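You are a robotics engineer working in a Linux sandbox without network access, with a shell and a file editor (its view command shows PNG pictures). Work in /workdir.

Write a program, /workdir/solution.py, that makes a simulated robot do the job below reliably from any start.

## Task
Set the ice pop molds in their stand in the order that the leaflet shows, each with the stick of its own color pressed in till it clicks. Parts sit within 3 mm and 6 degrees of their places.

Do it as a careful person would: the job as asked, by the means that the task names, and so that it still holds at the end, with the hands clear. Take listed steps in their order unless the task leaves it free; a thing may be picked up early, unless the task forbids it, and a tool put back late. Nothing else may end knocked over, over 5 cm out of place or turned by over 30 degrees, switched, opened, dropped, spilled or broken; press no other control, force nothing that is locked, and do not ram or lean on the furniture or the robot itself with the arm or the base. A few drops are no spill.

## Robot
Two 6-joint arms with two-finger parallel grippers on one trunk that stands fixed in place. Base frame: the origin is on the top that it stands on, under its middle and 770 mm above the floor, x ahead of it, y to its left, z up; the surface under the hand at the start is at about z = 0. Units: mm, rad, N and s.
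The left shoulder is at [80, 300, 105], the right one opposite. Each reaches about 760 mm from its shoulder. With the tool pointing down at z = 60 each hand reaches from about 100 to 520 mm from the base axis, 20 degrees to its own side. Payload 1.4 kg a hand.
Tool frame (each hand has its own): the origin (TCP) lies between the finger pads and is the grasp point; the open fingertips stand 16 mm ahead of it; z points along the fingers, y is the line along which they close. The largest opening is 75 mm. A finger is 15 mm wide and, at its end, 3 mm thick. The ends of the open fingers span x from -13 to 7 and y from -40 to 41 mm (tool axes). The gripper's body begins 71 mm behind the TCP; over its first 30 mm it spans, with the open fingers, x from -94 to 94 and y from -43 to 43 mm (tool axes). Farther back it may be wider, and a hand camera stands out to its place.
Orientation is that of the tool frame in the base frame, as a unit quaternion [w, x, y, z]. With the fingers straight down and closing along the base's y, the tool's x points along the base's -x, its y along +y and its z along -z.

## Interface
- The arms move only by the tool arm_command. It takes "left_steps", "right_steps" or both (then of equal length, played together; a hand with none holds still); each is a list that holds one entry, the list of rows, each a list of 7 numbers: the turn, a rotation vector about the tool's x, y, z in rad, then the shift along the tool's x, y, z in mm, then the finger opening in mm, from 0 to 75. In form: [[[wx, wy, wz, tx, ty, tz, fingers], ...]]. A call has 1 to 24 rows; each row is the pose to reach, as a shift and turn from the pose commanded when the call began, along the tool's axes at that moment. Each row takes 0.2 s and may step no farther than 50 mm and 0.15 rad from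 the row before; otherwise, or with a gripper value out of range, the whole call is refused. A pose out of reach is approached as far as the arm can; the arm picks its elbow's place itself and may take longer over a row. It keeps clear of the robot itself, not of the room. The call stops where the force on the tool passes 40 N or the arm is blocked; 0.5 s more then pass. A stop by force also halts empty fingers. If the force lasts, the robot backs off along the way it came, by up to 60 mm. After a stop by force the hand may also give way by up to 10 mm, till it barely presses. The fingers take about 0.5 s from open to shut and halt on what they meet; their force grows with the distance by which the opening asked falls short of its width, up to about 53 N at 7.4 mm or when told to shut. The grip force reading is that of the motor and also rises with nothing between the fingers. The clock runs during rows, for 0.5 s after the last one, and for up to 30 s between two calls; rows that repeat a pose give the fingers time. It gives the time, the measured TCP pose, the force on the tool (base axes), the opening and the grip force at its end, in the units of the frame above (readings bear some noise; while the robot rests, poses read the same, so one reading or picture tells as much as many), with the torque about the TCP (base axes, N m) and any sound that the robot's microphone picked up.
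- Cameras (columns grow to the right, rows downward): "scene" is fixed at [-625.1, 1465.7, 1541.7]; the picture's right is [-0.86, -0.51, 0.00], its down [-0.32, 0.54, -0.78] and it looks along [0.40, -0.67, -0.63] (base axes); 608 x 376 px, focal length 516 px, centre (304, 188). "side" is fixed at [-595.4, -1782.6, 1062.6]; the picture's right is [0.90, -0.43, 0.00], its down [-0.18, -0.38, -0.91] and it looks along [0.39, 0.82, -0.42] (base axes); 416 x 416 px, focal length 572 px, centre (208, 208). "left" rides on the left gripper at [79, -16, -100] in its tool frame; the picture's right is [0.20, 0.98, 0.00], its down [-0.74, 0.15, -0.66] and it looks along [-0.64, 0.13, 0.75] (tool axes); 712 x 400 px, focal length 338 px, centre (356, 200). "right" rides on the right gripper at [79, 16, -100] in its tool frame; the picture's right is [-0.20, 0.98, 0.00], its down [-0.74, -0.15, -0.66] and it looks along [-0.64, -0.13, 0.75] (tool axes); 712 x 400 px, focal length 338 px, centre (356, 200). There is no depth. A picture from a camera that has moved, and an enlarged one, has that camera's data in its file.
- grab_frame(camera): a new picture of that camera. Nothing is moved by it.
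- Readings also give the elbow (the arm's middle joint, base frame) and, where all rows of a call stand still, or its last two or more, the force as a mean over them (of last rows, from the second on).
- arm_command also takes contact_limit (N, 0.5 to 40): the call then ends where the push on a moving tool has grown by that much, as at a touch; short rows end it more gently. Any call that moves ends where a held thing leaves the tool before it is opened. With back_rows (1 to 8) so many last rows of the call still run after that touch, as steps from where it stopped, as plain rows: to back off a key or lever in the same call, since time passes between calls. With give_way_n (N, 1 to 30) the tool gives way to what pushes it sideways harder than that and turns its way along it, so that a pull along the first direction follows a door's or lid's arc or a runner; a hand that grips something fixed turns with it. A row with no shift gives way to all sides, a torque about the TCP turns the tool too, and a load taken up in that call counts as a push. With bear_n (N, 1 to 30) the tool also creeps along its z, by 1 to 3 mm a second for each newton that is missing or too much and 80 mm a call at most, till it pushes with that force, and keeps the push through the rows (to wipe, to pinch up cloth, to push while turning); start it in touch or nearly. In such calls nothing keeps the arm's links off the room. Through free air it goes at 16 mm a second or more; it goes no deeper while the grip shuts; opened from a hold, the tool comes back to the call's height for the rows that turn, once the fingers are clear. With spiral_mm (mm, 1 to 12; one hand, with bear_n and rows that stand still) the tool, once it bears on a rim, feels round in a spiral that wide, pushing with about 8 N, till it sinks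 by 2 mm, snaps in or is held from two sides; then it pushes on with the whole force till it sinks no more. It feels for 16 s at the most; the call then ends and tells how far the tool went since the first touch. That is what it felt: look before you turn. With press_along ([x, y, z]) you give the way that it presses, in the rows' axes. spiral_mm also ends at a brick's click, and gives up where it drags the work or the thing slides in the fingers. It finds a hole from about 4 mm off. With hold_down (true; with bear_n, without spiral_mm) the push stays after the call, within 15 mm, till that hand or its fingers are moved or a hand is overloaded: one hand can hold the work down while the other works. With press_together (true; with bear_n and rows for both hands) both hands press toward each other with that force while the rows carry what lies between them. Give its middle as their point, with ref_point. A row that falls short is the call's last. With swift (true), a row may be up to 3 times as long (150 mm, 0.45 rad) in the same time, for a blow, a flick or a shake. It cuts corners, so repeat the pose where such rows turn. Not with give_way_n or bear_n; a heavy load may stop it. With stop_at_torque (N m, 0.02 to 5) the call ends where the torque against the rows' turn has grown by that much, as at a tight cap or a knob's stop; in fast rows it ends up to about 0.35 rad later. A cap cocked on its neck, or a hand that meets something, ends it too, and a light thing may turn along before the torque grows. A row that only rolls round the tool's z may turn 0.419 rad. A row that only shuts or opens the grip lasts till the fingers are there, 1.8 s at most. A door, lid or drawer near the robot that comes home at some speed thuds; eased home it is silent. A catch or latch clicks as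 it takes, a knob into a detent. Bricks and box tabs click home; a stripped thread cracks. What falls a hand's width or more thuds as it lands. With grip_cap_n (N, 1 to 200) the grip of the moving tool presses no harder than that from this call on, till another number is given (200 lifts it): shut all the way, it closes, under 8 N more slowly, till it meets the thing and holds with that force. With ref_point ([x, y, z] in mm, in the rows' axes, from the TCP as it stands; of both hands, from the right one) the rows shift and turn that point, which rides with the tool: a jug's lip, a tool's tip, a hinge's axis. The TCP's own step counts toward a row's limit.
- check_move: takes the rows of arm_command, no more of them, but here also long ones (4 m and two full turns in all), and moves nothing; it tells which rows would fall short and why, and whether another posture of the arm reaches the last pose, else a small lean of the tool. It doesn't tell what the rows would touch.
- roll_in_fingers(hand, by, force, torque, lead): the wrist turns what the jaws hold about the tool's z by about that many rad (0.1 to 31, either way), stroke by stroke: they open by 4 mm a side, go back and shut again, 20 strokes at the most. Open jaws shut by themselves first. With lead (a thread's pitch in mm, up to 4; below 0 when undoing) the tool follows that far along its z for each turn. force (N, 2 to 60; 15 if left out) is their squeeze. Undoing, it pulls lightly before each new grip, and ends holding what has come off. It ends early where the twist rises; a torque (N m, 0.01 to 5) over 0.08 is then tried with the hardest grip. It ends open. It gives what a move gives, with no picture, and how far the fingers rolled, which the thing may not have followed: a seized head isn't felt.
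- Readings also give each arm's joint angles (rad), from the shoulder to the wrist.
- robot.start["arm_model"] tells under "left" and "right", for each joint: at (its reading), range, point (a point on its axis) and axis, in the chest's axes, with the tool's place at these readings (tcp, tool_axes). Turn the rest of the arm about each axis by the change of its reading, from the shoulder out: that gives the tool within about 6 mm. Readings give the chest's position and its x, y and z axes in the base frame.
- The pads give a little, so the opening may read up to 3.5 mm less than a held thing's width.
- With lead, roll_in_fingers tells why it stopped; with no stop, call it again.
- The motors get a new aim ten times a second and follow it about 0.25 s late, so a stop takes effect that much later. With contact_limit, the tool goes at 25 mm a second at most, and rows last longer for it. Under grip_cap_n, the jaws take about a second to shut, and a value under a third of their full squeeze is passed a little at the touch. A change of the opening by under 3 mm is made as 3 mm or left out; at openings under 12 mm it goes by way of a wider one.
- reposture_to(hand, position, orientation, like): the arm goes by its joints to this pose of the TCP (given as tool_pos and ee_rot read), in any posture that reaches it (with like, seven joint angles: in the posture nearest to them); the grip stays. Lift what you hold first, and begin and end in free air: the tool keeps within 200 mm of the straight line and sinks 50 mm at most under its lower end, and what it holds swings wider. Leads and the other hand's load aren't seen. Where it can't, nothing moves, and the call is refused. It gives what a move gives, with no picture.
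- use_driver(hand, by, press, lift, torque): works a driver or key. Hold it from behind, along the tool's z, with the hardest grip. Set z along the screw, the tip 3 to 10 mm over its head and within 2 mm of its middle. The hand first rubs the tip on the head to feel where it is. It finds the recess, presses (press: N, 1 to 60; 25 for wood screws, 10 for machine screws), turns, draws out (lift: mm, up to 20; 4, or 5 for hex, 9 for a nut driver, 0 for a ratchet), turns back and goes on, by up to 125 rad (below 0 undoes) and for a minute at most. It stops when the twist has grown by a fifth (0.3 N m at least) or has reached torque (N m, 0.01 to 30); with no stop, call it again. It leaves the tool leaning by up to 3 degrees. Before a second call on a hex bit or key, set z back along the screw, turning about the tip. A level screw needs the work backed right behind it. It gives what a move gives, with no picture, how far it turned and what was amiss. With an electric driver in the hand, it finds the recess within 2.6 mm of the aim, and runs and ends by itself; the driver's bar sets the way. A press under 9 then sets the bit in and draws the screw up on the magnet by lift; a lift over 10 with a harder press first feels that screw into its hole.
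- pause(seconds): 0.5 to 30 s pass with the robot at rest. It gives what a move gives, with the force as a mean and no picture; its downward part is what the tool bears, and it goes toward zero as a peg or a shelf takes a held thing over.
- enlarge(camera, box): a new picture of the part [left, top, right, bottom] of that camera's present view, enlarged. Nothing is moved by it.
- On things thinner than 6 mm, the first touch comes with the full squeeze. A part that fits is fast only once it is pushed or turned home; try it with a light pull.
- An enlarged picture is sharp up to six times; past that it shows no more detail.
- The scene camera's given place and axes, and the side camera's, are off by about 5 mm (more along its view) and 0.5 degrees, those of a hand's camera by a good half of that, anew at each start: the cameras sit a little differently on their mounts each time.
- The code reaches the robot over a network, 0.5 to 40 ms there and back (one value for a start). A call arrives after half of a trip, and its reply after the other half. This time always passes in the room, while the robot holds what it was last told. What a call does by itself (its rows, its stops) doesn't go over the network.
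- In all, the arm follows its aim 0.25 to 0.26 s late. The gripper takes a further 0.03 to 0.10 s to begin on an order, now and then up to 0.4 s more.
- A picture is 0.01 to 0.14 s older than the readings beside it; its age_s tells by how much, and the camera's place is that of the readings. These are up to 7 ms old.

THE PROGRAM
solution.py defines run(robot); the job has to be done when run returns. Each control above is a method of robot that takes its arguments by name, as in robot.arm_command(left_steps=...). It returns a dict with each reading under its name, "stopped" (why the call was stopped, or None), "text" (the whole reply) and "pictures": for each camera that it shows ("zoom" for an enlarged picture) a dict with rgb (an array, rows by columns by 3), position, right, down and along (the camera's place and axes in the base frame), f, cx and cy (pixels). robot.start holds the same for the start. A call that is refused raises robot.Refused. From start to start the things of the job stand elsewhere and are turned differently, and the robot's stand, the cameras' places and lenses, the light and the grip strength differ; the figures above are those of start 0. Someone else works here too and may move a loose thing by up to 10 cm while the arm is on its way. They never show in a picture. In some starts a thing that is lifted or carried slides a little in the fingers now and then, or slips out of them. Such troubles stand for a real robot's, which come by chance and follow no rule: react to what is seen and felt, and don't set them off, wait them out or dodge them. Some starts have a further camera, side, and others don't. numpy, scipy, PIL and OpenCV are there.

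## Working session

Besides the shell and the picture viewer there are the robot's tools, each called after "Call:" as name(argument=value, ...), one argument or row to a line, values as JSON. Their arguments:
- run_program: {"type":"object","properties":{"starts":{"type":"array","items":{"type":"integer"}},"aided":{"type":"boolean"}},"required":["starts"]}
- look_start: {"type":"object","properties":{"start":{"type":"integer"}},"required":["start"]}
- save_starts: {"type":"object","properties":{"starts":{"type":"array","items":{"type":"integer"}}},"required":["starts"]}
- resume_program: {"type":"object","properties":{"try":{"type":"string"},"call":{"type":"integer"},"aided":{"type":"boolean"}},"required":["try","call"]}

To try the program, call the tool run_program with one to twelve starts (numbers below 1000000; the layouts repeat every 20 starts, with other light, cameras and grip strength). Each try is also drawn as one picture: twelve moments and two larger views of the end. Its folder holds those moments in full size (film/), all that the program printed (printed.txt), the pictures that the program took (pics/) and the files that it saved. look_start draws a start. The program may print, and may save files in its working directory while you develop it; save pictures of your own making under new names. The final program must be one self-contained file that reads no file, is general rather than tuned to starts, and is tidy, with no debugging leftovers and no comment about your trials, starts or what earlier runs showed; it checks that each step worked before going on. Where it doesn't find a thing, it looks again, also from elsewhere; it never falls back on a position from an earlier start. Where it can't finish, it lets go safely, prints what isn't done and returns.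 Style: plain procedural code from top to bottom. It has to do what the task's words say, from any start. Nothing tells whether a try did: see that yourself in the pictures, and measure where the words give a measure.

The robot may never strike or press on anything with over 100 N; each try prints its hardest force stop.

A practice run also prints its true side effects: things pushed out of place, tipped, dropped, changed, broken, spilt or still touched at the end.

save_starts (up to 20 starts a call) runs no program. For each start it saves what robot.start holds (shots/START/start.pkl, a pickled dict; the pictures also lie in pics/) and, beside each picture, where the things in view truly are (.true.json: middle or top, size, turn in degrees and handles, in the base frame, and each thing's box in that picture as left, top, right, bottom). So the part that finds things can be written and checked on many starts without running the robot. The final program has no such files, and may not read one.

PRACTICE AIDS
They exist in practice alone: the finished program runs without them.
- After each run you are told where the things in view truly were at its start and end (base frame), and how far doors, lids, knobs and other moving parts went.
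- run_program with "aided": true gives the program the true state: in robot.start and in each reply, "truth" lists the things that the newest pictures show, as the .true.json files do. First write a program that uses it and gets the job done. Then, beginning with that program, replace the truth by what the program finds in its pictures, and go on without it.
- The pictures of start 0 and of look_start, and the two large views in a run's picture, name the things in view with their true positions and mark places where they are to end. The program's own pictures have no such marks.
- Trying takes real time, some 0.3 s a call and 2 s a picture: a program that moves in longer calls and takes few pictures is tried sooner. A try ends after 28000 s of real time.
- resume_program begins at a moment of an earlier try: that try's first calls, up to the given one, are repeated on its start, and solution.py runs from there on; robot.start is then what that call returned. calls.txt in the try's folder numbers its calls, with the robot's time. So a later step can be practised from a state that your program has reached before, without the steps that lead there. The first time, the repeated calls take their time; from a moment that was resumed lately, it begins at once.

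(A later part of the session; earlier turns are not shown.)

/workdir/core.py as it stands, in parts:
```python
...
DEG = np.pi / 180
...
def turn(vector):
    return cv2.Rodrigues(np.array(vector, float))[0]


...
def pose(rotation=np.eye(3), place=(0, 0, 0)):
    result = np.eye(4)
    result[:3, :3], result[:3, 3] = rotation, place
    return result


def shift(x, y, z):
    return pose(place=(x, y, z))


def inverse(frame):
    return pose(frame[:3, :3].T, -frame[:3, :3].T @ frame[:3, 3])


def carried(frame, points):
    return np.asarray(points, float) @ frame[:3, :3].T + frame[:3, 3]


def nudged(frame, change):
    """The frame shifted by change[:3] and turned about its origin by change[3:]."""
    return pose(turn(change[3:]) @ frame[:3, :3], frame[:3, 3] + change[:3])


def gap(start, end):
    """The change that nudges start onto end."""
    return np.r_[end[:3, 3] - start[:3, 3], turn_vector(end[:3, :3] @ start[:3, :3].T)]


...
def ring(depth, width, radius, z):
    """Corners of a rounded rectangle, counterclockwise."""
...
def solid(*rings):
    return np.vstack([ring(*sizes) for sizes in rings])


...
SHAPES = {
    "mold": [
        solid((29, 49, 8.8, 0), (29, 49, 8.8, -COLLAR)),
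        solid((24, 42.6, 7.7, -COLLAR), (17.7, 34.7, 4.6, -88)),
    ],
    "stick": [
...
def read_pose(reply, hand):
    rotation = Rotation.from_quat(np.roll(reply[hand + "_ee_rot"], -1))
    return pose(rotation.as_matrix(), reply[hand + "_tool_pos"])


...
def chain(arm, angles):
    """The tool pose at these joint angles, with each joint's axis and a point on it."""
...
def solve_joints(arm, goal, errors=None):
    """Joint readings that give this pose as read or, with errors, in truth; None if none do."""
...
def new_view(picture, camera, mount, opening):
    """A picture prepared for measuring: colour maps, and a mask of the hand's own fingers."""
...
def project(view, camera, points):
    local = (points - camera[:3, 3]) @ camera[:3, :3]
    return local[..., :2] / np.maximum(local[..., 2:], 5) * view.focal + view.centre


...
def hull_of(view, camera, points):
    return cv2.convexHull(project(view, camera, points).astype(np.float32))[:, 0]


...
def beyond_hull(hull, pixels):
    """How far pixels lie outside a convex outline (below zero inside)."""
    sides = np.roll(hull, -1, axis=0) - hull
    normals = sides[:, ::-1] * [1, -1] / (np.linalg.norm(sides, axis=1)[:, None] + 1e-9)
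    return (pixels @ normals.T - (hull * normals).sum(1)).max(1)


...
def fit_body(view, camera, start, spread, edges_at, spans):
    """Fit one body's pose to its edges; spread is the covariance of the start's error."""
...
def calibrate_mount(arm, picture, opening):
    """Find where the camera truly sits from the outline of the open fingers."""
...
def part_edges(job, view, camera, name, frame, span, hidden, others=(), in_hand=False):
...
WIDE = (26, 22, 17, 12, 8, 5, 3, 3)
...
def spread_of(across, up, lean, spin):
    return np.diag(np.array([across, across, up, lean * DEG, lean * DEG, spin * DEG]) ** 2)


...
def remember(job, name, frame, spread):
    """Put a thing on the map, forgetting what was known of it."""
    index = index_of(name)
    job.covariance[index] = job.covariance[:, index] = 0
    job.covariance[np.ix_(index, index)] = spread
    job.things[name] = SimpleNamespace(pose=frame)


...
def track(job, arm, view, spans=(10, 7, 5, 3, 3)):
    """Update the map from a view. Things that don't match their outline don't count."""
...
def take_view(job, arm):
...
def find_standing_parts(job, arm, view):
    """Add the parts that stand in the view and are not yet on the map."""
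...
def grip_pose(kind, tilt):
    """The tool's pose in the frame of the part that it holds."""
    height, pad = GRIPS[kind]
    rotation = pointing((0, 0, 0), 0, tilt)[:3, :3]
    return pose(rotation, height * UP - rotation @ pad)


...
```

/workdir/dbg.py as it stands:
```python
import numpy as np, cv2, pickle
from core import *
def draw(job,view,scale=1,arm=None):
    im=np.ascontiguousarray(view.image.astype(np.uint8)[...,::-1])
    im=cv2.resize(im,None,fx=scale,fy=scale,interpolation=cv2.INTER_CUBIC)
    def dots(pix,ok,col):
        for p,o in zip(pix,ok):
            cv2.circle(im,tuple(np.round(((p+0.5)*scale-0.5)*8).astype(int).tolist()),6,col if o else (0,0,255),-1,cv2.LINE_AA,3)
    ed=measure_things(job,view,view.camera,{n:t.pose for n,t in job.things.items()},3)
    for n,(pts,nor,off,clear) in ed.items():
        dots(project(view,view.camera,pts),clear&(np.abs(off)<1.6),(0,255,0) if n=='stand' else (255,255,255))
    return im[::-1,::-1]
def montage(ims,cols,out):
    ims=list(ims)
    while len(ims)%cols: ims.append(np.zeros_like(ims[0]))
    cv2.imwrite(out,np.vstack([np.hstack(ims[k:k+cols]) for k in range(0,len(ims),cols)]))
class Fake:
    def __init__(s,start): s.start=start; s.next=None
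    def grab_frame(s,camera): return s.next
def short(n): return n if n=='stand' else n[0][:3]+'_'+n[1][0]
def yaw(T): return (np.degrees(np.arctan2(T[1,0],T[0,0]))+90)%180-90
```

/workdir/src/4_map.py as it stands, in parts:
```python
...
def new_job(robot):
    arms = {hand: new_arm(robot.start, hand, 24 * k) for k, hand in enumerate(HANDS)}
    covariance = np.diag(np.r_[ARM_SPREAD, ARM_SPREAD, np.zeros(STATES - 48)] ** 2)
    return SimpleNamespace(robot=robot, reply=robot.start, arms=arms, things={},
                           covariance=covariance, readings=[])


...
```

View /workdir/v/a.png

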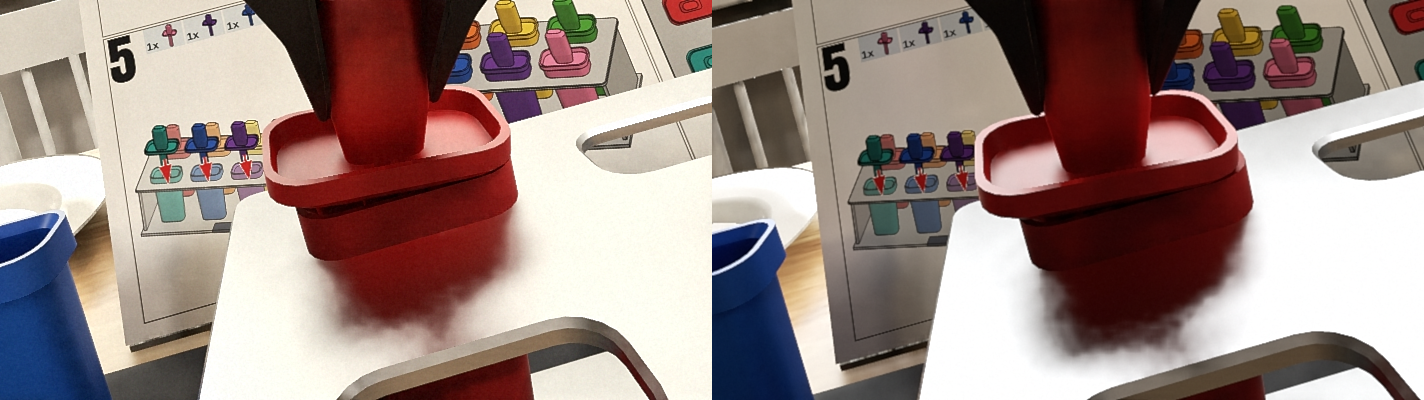

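```bash
cd /workdir; cat > t15.py <<'EOF'
from dbg import *
np.set_printoptions(precision=2,suppress=True,linewidth=200)
for run,lo in (('007_start1',62),('008_start1',66)):
  start,log=pickle.load(open(f'runs/{run}/log.pkl','rb'))
  job=new_job(Fake(start)); h='right'; arm=job.arms[h]
  aim=read_pose(start,h)
  for i,(name,kw,r) in enumerate(log):
        if name!='arm_command' or h+'_steps' not in kw: continue
        row=kw[h+'_steps'][0][-1]
        aim=aim@pose(turn(row[:3]),row[3:6])
        q=solve_joints(arm,read_pose(r,h))
        tool,axes,points=chain(arm,q)
        J=np.c_[np.cross(axes,tool[:3,3]-points)/1000,axes]
        tau=J@np.r_[r[h+'_force'],r[h+'_moment']]
        if i>=lo: print(i,q,'tau',tau,'lever',J[:,2],'aim-read',gap(read_pose(r,h),aim)*[1,1,1,57,57,57],r[h+'_force'],r[h+'_moment'])
print(log[73][2]['text'])
EOF
python3 t15.py
```

```text
63 [1.05 0.76 0.49 1.46 2.06 1.01] tau [-0.07 -0.37 -0.51 -0.49  0.06  0.03] lever [ 0.   -0.47 -0.29 -0.08  0.04  0.01] aim-read [-0.08  1.06  0.17  0.11 -0.13  0.09] [1.3, 1.5, 1.3] [-0.04, 0.03, 0.03]
64 [1.05 0.72 0.65 1.36 2.05 1.  ] tau [ 1.15 -1.45 -2.73 -2.75 -0.18  0.44] lever [ 0.   -0.48 -0.3  -0.07  0.04  0.  ] aim-read [-0.21  0.94  3.9   0.24  0.09  0.06] [4.2, 10.1, 5.0] [-0.1, 0.02, -0.03]
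65 [1.05 0.86 0.43 1.48 2.04 1.  ] tau [-0.35  0.75  1.41  1.7  -0.03 -0.2 ] lever [ 0.   -0.48 -0.28 -0.06  0.04  0.  ] aim-read [ 0.97 -0.44  0.03 -0.05  0.16 -0.11] [-3.4, -6.0, -2.6] [0.08, 0.02, -0.03]
66 [1.04 0.86 0.51 1.44 2.04 1.  ] tau [-0.72  1.23  2.06  2.23  0.1  -0.4 ] lever [ 0.   -0.48 -0.28 -0.06  0.04  0.  ] aim-read [ 1.28  0.07  0.59 -0.08 -0.11 -0.21] [-3.8, -8.1, -3.5] [0.04, -0.03, 0.06]
67 [1.04 0.86 0.5  1.44 2.03 1.  ] tau [ 0.14 -0.14  0.35  0.66 -0.04 -0.09] lever [ 0.   -0.48 -0.28 -0.06  0.04  0.  ] aim-read [ 1.05  0.2  -0.16 -0.32 -0.28 -0.36] [-1.9, -2.2, 0.0] [0.0, -0.01, -0.01]
70 [1.04 0.94 0.38 1.51 2.04 1.  ] tau [-0.14  0.3   0.32  0.29  0.07 -0.03] lever [ 0.   -0.49 -0.27 -0.05  0.04  0.  ] aim-read [ 0.12  1.04  0.1  -0.24  0.06 -0.12] [-0.5, -1.1, -0.8] [0.0, -0.07, -0.02]
71 [1.04 0.95 0.37 1.52 2.04 1.  ] tau [-0.04  0.09  0.46  0.72 -0.01 -0.11] lever [ 0.   -0.49 -0.27 -0.05  0.04  0.  ] aim-read [ 0.44  0.58  0.49 -0.03 -0.08  0.04] [-1.7, -2.6, -0.5] [0.03, -0.02, 0.01]
72 [1.04 0.89 0.48 1.45 2.04 0.99] tau [ 0.39 -1.19 -1.7  -1.72 -0.03  0.23] lever [ 0.   -0.49 -0.28 -0.05  0.04  0.  ] aim-read [ 0.94  0.42 -2.25 -0.05  0.26 -0.22] [3.5, 6.3, 3.3] [-0.1, 0.11, 0.0]
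73 [1.04 0.88 0.51 1.44 2.04 1.  ] tau [-0.23 -0.4  -0.07  0.21  0.1  -0.04] lever [ 0.   -0.49 -0.28 -0.05  0.04  0.  ] aim-read [ 0.31  1.44 -7.01 -0.19  0.6  -0.04] [-0.2, -1.0, 0.8] [-0.02, 0.02, -0.02]
74 [1.04 0.85 0.57 1.39 2.04 0.99] tau [ 0.54 -2.42 -1.78 -0.75  0.    0.07] lever [ 0.   -0.48 -0.29 -0.05  0.04  0.  ] aim-read [ -0.2    2.73 -14.79  -0.85   1.09  -0.12] [0.5, 2.5, 5.4] [-0.07, 0.09, 0.01]
75 [1.04 0.84 0.58 1.39 2.04 0.99] tau [ 0.63 -3.9  -2.88 -1.23  0.04  0.16] lever [ 0.   -0.48 -0.29 -0.05  0.04  0.  ] aim-read [ -0.53   3.68 -25.19  -1.51   1.58  -0.2 ] [1.2, 3.9, 8.7] [-0.09, 0.18, -0.02]
76 [1.04 0.82 0.64 1.35 2.05 1.  ] tau [ 0.28 -4.77 -2.91 -0.51  0.21 -0.05] lever [ 0.   -0.48 -0.29 -0.06  0.04  0.  ] aim-read [ -0.04   4.12 -37.62  -2.41   2.65  -0.24] [0.1, 1.0, 10.5] [-0.18, 0.26, 0.03]
78 [1.04 0.84 0.64 1.35 2.05 1.  ] tau [ 0.27 -2.86 -0.98  0.75  0.15 -0.17] lever [ 0.   -0.49 -0.29 -0.05  0.04  0.  ] aim-read [ -1.74   1.82 -28.22  -1.83   2.39  -0.2 ] [-2.9, -3.2, 5.8] [-0.06, 0.04, 0.0]
79 [1.06 0.75 0.78 1.34 2.05 1.04] tau [ 0.01 -0.65 -1.22 -1.17  0.12  0.16] lever [ 0.   -0.46 -0.29 -0.04  0.04  0.  ] aim-read [-4.87 -4.11  0.7  -0.5   1.18  0.54] [2.5, 3.6, 1.5] [0.04, -0.08, 0.03]
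66 [1.04 0.85 0.55 1.43 2.02 1.  ] tau [ 0.47 -0.42 -0.63 -0.61 -0.13  0.09] lever [ 0.   -0.48 -0.28 -0.05  0.04  0.  ] aim-read [ 0.73  0.08  3.06  0.47 -0.21  0.04] [0.7, 2.6, 1.2] [-0.04, 0.05, 0.01]
67 [1.04 0.82 0.59 1.4  2.02 1.  ] tau [ 0.25  0.55  0.99  1.02 -0.15 -0.13] lever [ 0.   -0.48 -0.29 -0.05  0.04  0.  ] aim-read [ 0.67  0.88  3.97  0.37 -0.1   0.2 ] [-2.8, -3.2, -1.6] [0.04, -0.02, 0.01]
68 [1.04 0.77 0.71 1.31 2.02 1.  ] tau [ 0.38 -1.32 -1.23 -0.72 -0.07  0.12] lever [ 0.   -0.48 -0.3  -0.06  0.04  0.  ] aim-read [-0.93 -0.52  8.97 -0.67  0.63  0.16] [0.7, 2.3, 2.9] [0.03, 0.04, 0.01]
69 [1.04 0.72 0.81 1.23 2.03 1.  ] tau [-0.07 -1.46  0.17  1.22  0.05 -0.19] lever [ 0.   -0.48 -0.31 -0.07  0.04  0.  ] aim-read [-1.23 -0.02 10.97 -1.71  1.47  0.12] [-3.3, -5.0, 2.6] [0.04, 0.07, 0.01]
70 [1.04 0.67 0.91 1.15 2.03 0.99] tau [ 0.35 -5.39 -3.21 -0.22  0.32 -0.1 ] lever [ 0.   -0.48 -0.32 -0.07  0.04  0.  ] aim-read [-1.23 -0.42 11.67 -3.05  2.72 -0.11] [-1.3, -0.5, 11.9] [-0.33, 0.22, -0.04]
71 [1.05 0.63 1.   1.08 2.04 0.99] tau [ 1.   -7.77 -4.43 -0.04  0.34 -0.17] lever [ 0.   -0.48 -0.33 -0.08  0.04  0.01] aim-read [-0.53 -0.02 12.17 -3.99  4.18 -0.46] [-3.7, -1.6, 17.1] [-0.49, 0.32, -0.07]
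72 [1.05 0.59 1.07 1.01 2.06 0.98] tau [ 0.68 -9.56 -5.33  0.1   0.59 -0.26] lever [ 0.   -0.48 -0.33 -0.09  0.04  0.01] aim-read [-0.13  0.08 12.77 -4.8   5.53 -0.89] [-4.3, -3.5, 21.0] [-0.59, 0.44, -0.09]
73 [1.06 0.57 1.12 0.96 2.07 0.98] tau [  1.35 -11.58  -6.09   0.51   0.6   -0.39] lever [ 0.   -0.48 -0.34 -0.09  0.04  0.01] aim-read [ 0.17 -0.52 16.87 -5.15  6.76 -0.83] [-7.3, -5.5, 25.4] [-0.72, 0.55, -0.09]
77 [1.06 0.58 1.12 0.96 2.08 0.97] tau [-0.26  0.56  1.88  1.64 -0.04 -0.16] lever [ 0.   -0.48 -0.34 -0.09  0.04  0.01] aim-read [-1.13 -2.02 16.67 -5.11  7.34 -0.93] [-3.7, -6.1, -1.8] [0.14, 0.05, -0.03]
78 [1.06 0.63 0.89 1.14 2.07 0.98] tau [-0.46  1.1   1.91  1.58  0.1  -0.26] lever [ 0.   -0.49 -0.33 -0.09  0.04  0.01] aim-read [ 2.85  0.27 20.91 -5.29  6.75 -0.75] [-2.7, -5.5, -3.2] [0.03, -0.07, 0.01]
time: 80.0
left_tool_pos: [298.9, 300.0, 198.1]
left_ee_rot: [0.199, 0.019, 0.98, -0.008]
left_force: [-1.4, -0.8, 0.0]
left_mean force: [-0.11, -0.25, -0.25]
left_moment: [0.0, 0.03, 0.01]
left_gripper_width: 56.7
left_finger_force: 0.1
left_joint angles: [-0.01, -0.284, 0.0, 1.782, 1.244, 1.545, -0.044]
left_elbow: [6.0, 299.0, 358.1]
right_tool_pos: [347.9, 113.9, 133.9]
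right_ee_rot: [0.327, 0.021, 0.942, 0.07]
right_force: [-7.3, -5.5, 25.4]
right_mean force: [-6.51, -4.22, 25.04]
right_moment: [-0.72, 0.55, -0.09]
right_gripper_width: 21.0
right_finger_force: 50.7
right_joint angles: [1.058, 0.572, 0.0, 1.126, 0.962, 2.072, 0.976]
right_elbow: [140.0, -158.1, 327.1]
right joints allow a turn about the tool's z of: [1.047, -3.142]
chest position: [0.1, -0.0, 104.9]
chest axes: [[1.0, 0.0, 0.0003], [0.0, 1.0, 0.0001], [-0.0003, -0.0001, 1.0]]
```

```bash
cd /workdir; cat > t15.py <<'EOF'
from dbg import *
np.set_printoptions(precision=3,suppress=True,linewidth=200)
start,log=pickle.load(open(f'runs/007_start1/log.pkl','rb'))
job=new_job(Fake(start)); h='right'; arm=job.arms[h]
aim=read_pose(start,h); D=[];T=[]
for i,(name,kw,r) in enumerate(log):
    if name!='arm_command' or h+'_steps' not in kw: continue
    row=kw[h+'_steps'][0][-1]
    aim=aim@pose(turn(row[:3]),row[3:6])
    q=solve_joints(arm,read_pose(r,h)); qc=solve_joints(arm,aim)
    tool,axes,points=chain(arm,q)
    J=np.c_[np.cross(axes,tool[:3,3]-points)/1000,axes]
    tau=J@np.r_[r[h+'_force'],r[h+'_moment']]
    if qc is not None and (i>=72 or i<59): print(i,qc-q,'tau',-tau, 'K',(-tau/(qc-q)).round(0) if i>72 else '')
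EOF
python3 t15.py
```

```text
1 [ 0.001 -0.009  0.006 -0.004  0.003 -0.   ] tau [ 0.092  0.383  1.452  1.019 -0.084  0.129] K 
14 [ 0.002 -0.005  0.006  0.003  0.003 -0.001] tau [-0.121  0.118  0.708  0.624  0.055 -0.014] K 
16 [-0.001  0.003  0.005 -0.005  0.001  0.005] tau [-0.078  0.161  0.721  0.401  0.054  0.015] K 
18 [-0.003  0.002  0.002 -0.001 -0.005 -0.006] tau [-0.191 -0.08  -0.322 -0.226  0.134 -0.091] K 
20 [-0.001  0.006 -0.009 -0.001  0.004  0.002] tau [ 0.074 -0.52  -1.332 -0.732 -0.03  -0.079] K 
22 [ 0.001  0.005 -0.009  0.007  0.     0.004] tau [ 0.163 -0.225 -0.469 -0.273 -0.098  0.156] K 
24 [-0.     0.003 -0.002 -0.    -0.002 -0.001] tau [-0.045  0.223  0.186 -0.085  0.02  -0.052] K 
50 [-0.004  0.007  0.    -0.007 -0.003  0.001] tau [-0.101  0.168  0.491  0.214  0.176 -0.12 ] K 
52 [ 0.003 -0.002  0.007 -0.007  0.     0.006] tau [-0.095  0.082  0.249  0.053  0.088 -0.022] K 
54 [ 0.006 -0.004  0.006 -0.007  0.003  0.007] tau [ 0.057  0.064  0.466  0.323 -0.036  0.015] K 
55 [ 0.007 -0.007  0.004 -0.008  0.008  0.007] tau [ 0.132  0.014  0.014 -0.04  -0.135  0.049] K 
56 [ 0.002 -0.     0.002 -0.004  0.002  0.005] tau [ 0.227  0.568  1.446  0.633 -0.143  0.132] K 
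57 [ 0.004 -0.001  0.002 -0.004  0.004  0.009] tau [-0.039 -0.048 -0.283 -0.231 -0.003  0.011] K 
58 [ 0.007  0.004 -0.004 -0.003  0.004  0.007] tau [-0.331 -0.63  -1.839 -0.778  0.219 -0.167] K 
72 [-0.002  0.014 -0.017  0.008 -0.003  0.003] tau [-0.389  1.187  1.699  1.717  0.031 -0.232] K 
73 [-0.002  0.008  0.011 -0.011 -0.007  0.002] tau [ 0.231  0.396  0.072 -0.212 -0.1    0.037] K [-153.   47.    6.   20.   14.   22.]
74 [ 0.     0.028  0.005 -0.007 -0.008  0.006] tau [-0.536  2.423  1.777  0.748 -0.    -0.075] K [-1553.    87.   393.  -101.     0.   -13.]
75 [ 0.001  0.036  0.03  -0.025 -0.008  0.009] tau [-0.626  3.904  2.883  1.229 -0.039 -0.159] K [-421.  108.   98.  -49.    5.  -18.]
76 [-0.002  0.065  0.023 -0.024 -0.017  0.009] tau [-0.28   4.767  2.912  0.51  -0.211  0.054] K [157.  74. 128. -22.  12.   6.]
78 [-0.002  0.044  0.023 -0.015 -0.019  0.009] tau [-0.267  2.864  0.98  -0.753 -0.147  0.168] K [167.  65.  42.  52.   8.  20.]
79 [-0.001 -0.013  0.014  0.014 -0.016 -0.007] tau [-0.006  0.647  1.221  1.168 -0.124 -0.159] K [ 12. -51.  88.  86.   8.  24.]
```

```bash
cd /workdir; python3 - <<'EOF'
import cv2,numpy as np
def z(f,x,y,w=170,h=240,s=4): 
    im=cv2.imread(f)[::-1,::-1]; return cv2.resize(im[y:y+h,x:x+w],None,fx=s,fy=s,interpolation=cv2.INTER_CUBIC)
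cv2.imwrite('v/a.png',np.hstack([z('runs/007_start1/pics/070_right.png',285,160),z('runs/007_start1/pics/094_right.png',255,120)]))
EOF
cat > t16.py <<'EOF'
from dbg import *
import core
from scipy.optimize import least_squares
np.set_printoptions(precision=2,suppress=True,linewidth=200)
import glob,json
# stick shape from standing sticks and in-hand pictures
def shape(p):
    tw,td,tr,t0,t1,bw,bt,hw,hd,h1,h2,L=p
    return [solid((hd-3.4,hw-4.2,4,0),(hd,hw,4.4,-3),(hd,hw,4.4,h1),(11,17,3,t1+1)),solid((td,tw,tr,t0),(td,tw,tr,t1)),
            solid((bt,bw,1,t1),(bt,bw,1,-L+4),(3,6,1,-L))]
p0=np.array([53,33,8.9,-37,-41,11,3.5,21.8,12.2,-25,0,106])
data=[]
for run in ('007_start1','008_start1','008_start4'):
    start,log=pickle.load(open(f'runs/{run}/log.pkl','rb'))
    job=new_job(Fake(start)); arm=job.arms['right']; calibrate_mount(arm,start['pictures']['right'],75)
    files=sorted(f for f in glob.glob(f'runs/{run}/pics/*_right.png') if '000_' not in f)
    ps=[r['pictures']['right'] for n,k,r in log if n=='grab_frame' and k['camera']=='right']
    for k in (8,9):
        p=dict(ps[k]); p['rgb']=cv2.imread(files[k])[...,::-1]
        data.append((new_view(p,arm.mount,arm.mount,21),arm.mount))
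alone=SimpleNamespace(things={})
T0=inverse(grip_pose('stick',30)); Ts=[T0]*len(data); p=p0.copy()
sp=np.diag(np.array([3,1.5,3,1.5*DEG,2*DEG,1.5*DEG])**2)
for it in range(4):
    SHAPES['stick']=shape(p); obs=[]
    for i,(v,m) in enumerate(data):
        f=lambda T,span: part_edges(alone,v,m,('red','stick'),T,span,v.hidden,(),True)
        Ts[i],share,c=fit_body(v,m,T0,sp,f,(16,12,9,6,4,3,3))
        pts,nor,off,clear=f(Ts[i],6); obs.append((project(v,m,pts)+nor*off[:,None])[clear]); print(round(share,2),end=' ')
    def res(x):
        sh=shape(x[:12]); out=[(x[:12]-p0)/np.array([.3,.3,1,3,3,3,1,1,1,3,1,.01])]
        for i,(v,m) in enumerate(data):
            T=nudged(Ts[i],x[12+6*i:18+6*i]*[1,1,1,DEG,DEG,DEG])
            out.append(np.min([beyond_hull(hull_of(v,m,carried(T,s)).astype(float),obs[i]) for s in sh],axis=0))
            out.append(x[12+6*i:18+6*i]/3)
        return np.concatenate(out)
    r=least_squares(res,np.r_[p,np.zeros(6*len(data))],loss='soft_l1',f_scale=0.5,diff_step=None,x_scale=1,jac=lambda x:np.array([(res(x+0.05*e)-res(x-0.05*e))/0.1 for e in np.eye(len(x))]).T,max_nfev=8)
    p=r.x[:12]; print(p)
ims=[]
for i in (0,1,4):
    v,m=data[i]; im=cv2.resize(np.ascontiguousarray(v.image.astype(np.uint8)[...,::-1]),None,fx=4,fy=4,interpolation=cv2.INTER_CUBIC)
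    for s in shape(p): cv2.polylines(im,[np.round((hull_of(v,m,carried(Ts[i],s))+0.5)*4).astype(np.int32)],True,(0,255,0),1)
    ims.append(im[::-1,::-1][640:,1160:1800])
cv2.imwrite('v/b.png',np.hstack(ims))
EOF
python3 t16.py
```

```text
0.81 0.88 0.79 0.92 0.72 0.88 [ 51.85  34.77   8.45 -36.9  -39.9   11.7    4.6   22.67  12.34 -25.     0.   106.  ]
0.91 0.91 0.92 0.95 0.87 0.91 [ 51.9   34.64   8.54 -36.84 -39.69  11.72   4.32  22.61  12.33 -25.    -0.   106.  ]
0.89 0.91 0.91 0.95 0.9 0.91 [ 51.79  34.49   8.57 -36.82 -39.57  11.67   4.55  23.06  12.32 -25.    -0.   106.  ]
0.9 0.91 0.92 0.93 0.9 0.91 [ 51.65  34.37   8.53 -36.78 -39.44  11.68   4.39  22.15  12.32 -25.     0.   106.  ]
```

View /workdir/v/a.png

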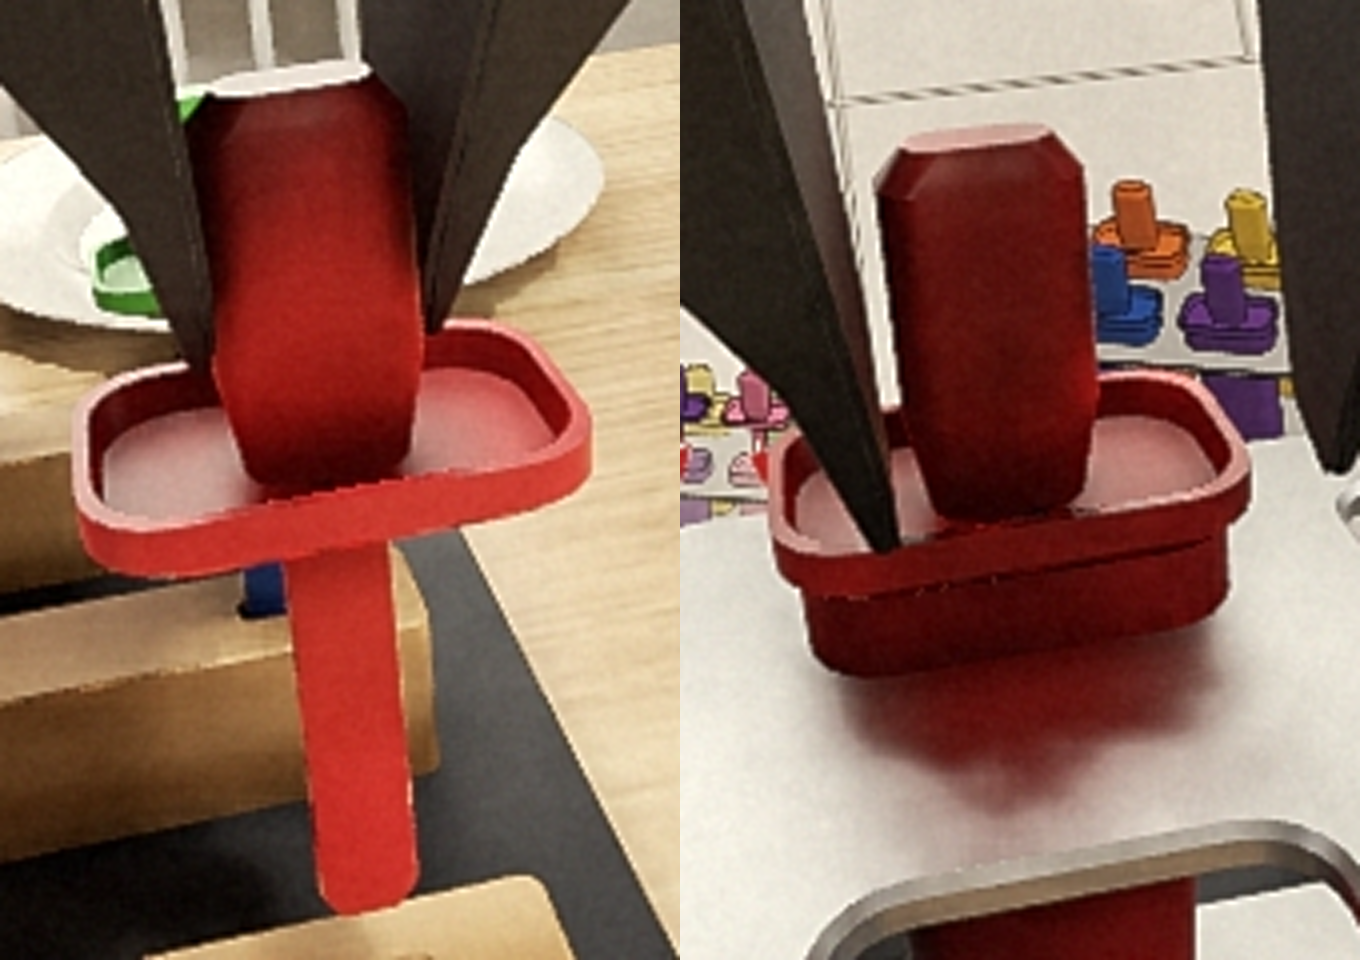

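View /workdir/v/b.png

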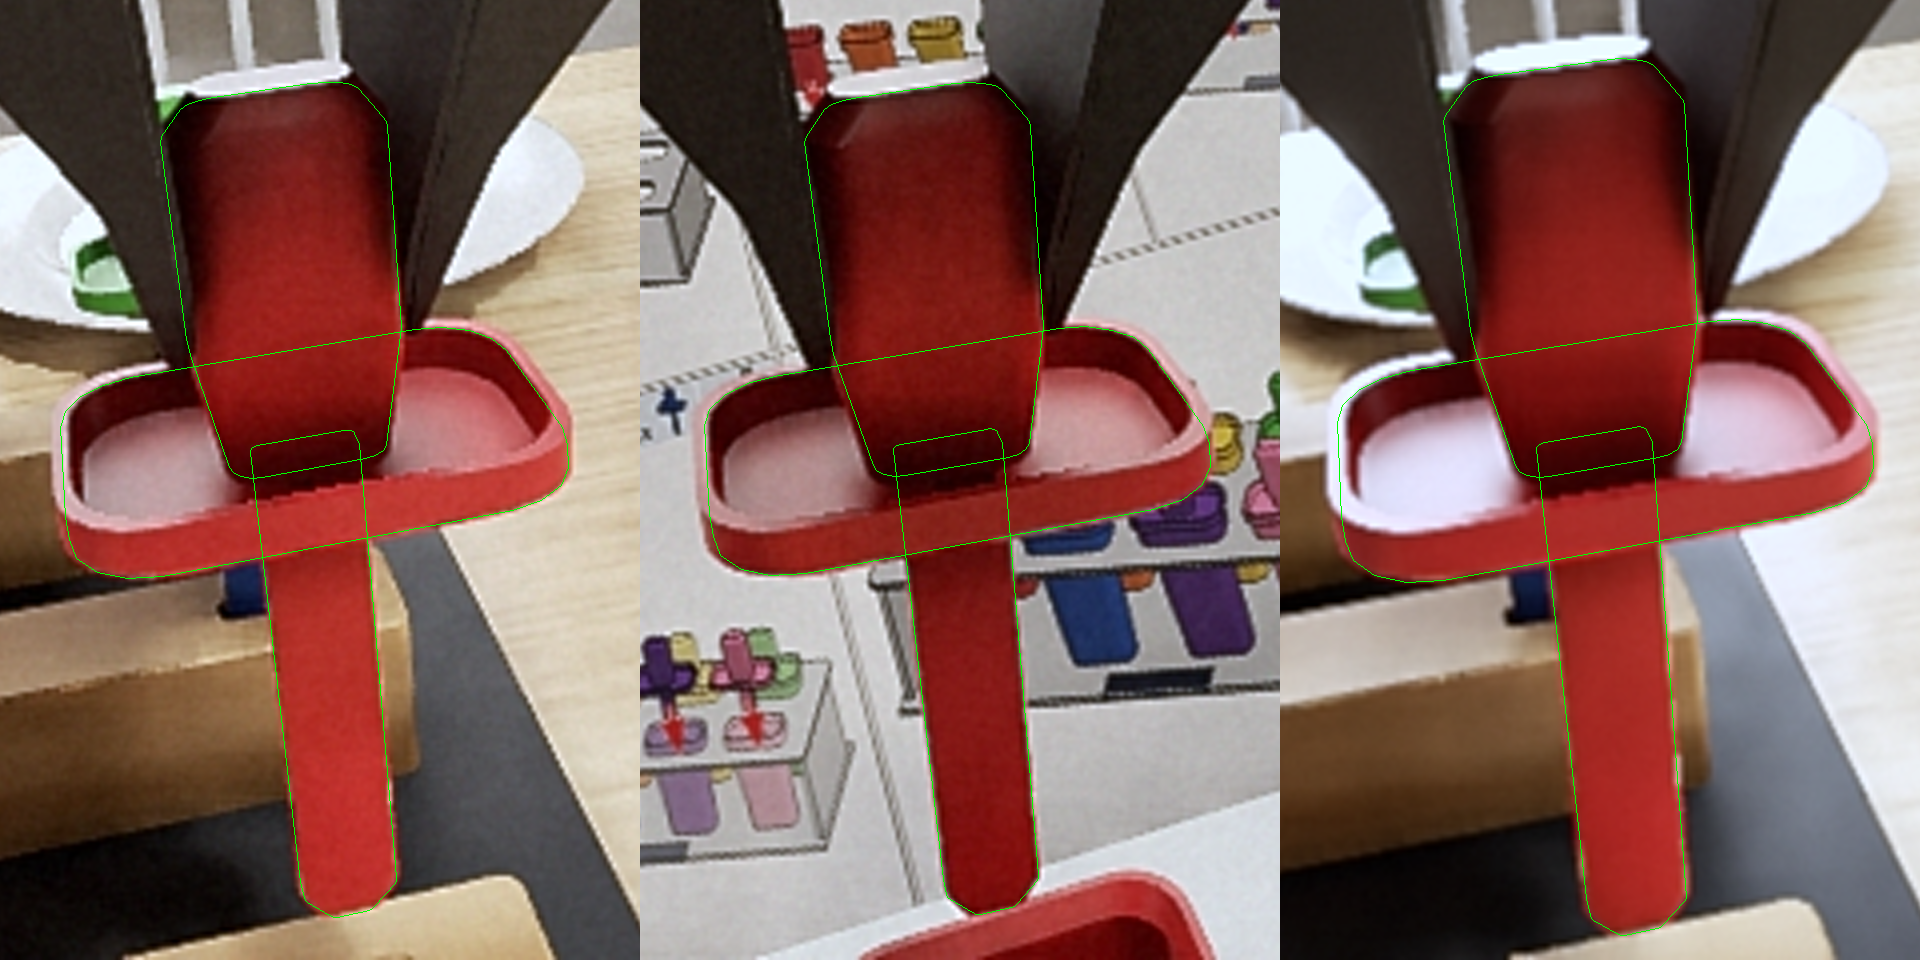

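```bash
cd /workdir; python3 -c "
import cv2
for f in ['runs/008_start1/film.png','runs/008_start1/film/11_83s.png']: print(cv2.imread(f).shape)
import pickle
for s in (1,4):
    st,log=pickle.load(open(f'runs/008_start{s}/log.pkl','rb'))
    print([ (i,l) for i,(n,k,r) in enumerate(log) for l in r['text'].split('\n') if 'heard' in l], [k for k in log[-2][2] if not k.startswith(('left','right'))], [k for k in log[-1][2] if not k.startswith(('left','right'))])
"
```

```text
(1000, 1280, 3)
(400, 640, 3)
[(77, 'heard: snap')] ['stopped', 'text', 'time', 'chest position', 'chest axes', 'heard', 'stops so far', 'stopped in row 1 (right hand)', 'truth', 'pictures'] ['stopped', 'text', 'time', 'chest position', 'chest axes', 'stops so far', 'truth', 'pictures']
[(78, 'heard: snap')] ['stopped', 'text', 'time', 'chest position', 'chest axes', 'stops so far', 'stopped in row 1 (right hand)', 'truth', 'pictures'] ['stopped', 'text', 'time', 'chest position', 'chest axes', 'heard', 'stops so far', 'truth', 'pictures']
```

View /workdir/runs/008_start1/film.png

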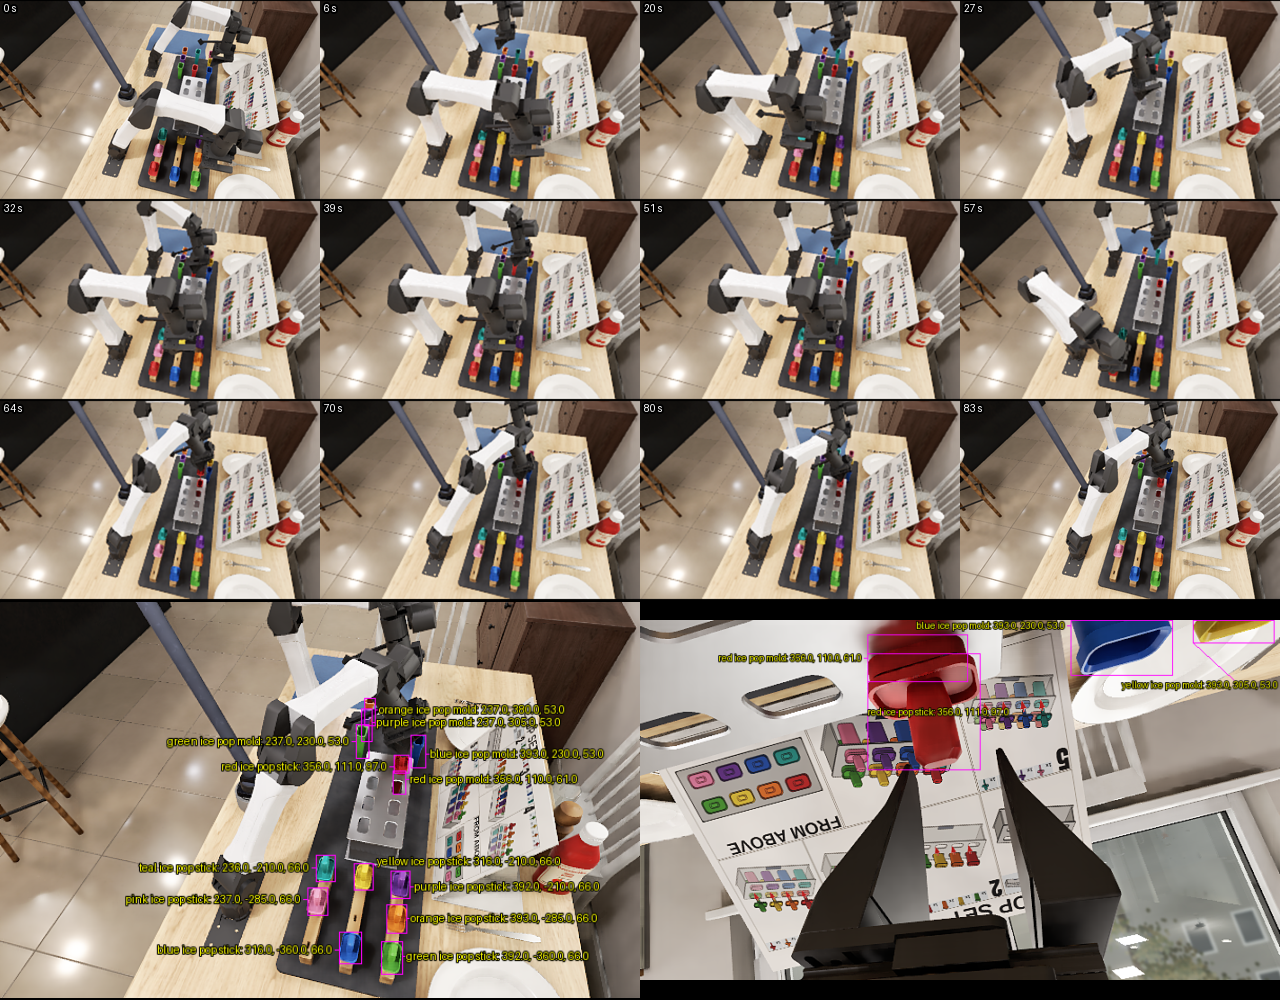

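```bash
cd /workdir; cat > t17.py <<'EOF'
import sys,time
from dbg import *
import core
from scipy.optimize import least_squares
np.set_printoptions(precision=2,suppress=True,linewidth=200)
s=1
st=pickle.load(open(f'shots/{s}/start.pkl','rb'))
log=pickle.load(open(f'runs/006_start{s}/log.pkl','rb'))
rob=Fake(st); job=new_job(rob)
for h,arm in job.arms.items(): calibrate_mount(arm,st['pictures'][h],st[h+'_gripper_width'])
remember(job,'stand',shift(328,8,95),spread_of(8,0.05,0.05,1))
views=[]
for h,arm in job.arms.items():
    pics=[r for r in log if h in r.get('pictures',{}) and 'state' in r]
    for k,r in list(enumerate(pics))[10:]+list(enumerate(pics))[:10]*(h=='left'):
        rob.next=r; job.reply=r['state']
        v=take_view(job,arm); track(job,arm,v,WIDE)
        if h=='left' and k<10: find_standing_parts(job,arm,v)
        if h=='right': views.append(v)
print(job.things['stand'].pose[:3,3]); off=job.things['stand'].pose[:3,3]-[325,10,95]
ims=[]
for k,(col,xy) in ((13,('yellow',(316,-210))),(12,('yellow',(316,-210))),(11,('yellow',(316,-210))),(14,('yellow',(316,-210))),(12,('purple',(392,-210))),(11,('teal',(236,-210)))):
    v=views[k]; T=shift(*xy,119)@shift(off[0],off[1],0)
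    im=cv2.resize(np.ascontiguousarray(v.image.astype(np.uint8)[...,::-1]),None,fx=4,fy=4,interpolation=cv2.INTER_CUBIC)
    for sol in (ring(8.8,17.6,4,0),ring(33,53,8.9,-37),ring(33,53,8.9,-45)): cv2.polylines(im,[np.round((project(v,v.camera,carried(T,sol))+0.5)*4).astype(np.int32)],True,(0,255,0),1)
    c=(project(v,v.camera,carried(T,(0,0,-28)))*4).astype(int)
    ims.append(cv2.getRectSubPix(im,(560,560),(float(c[0]),float(c[1])))[::-1,::-1])
montage(ims,3,'v/a.png')
EOF
python3 t17.py
```

```text
[324.19   9.81  94.99]
```

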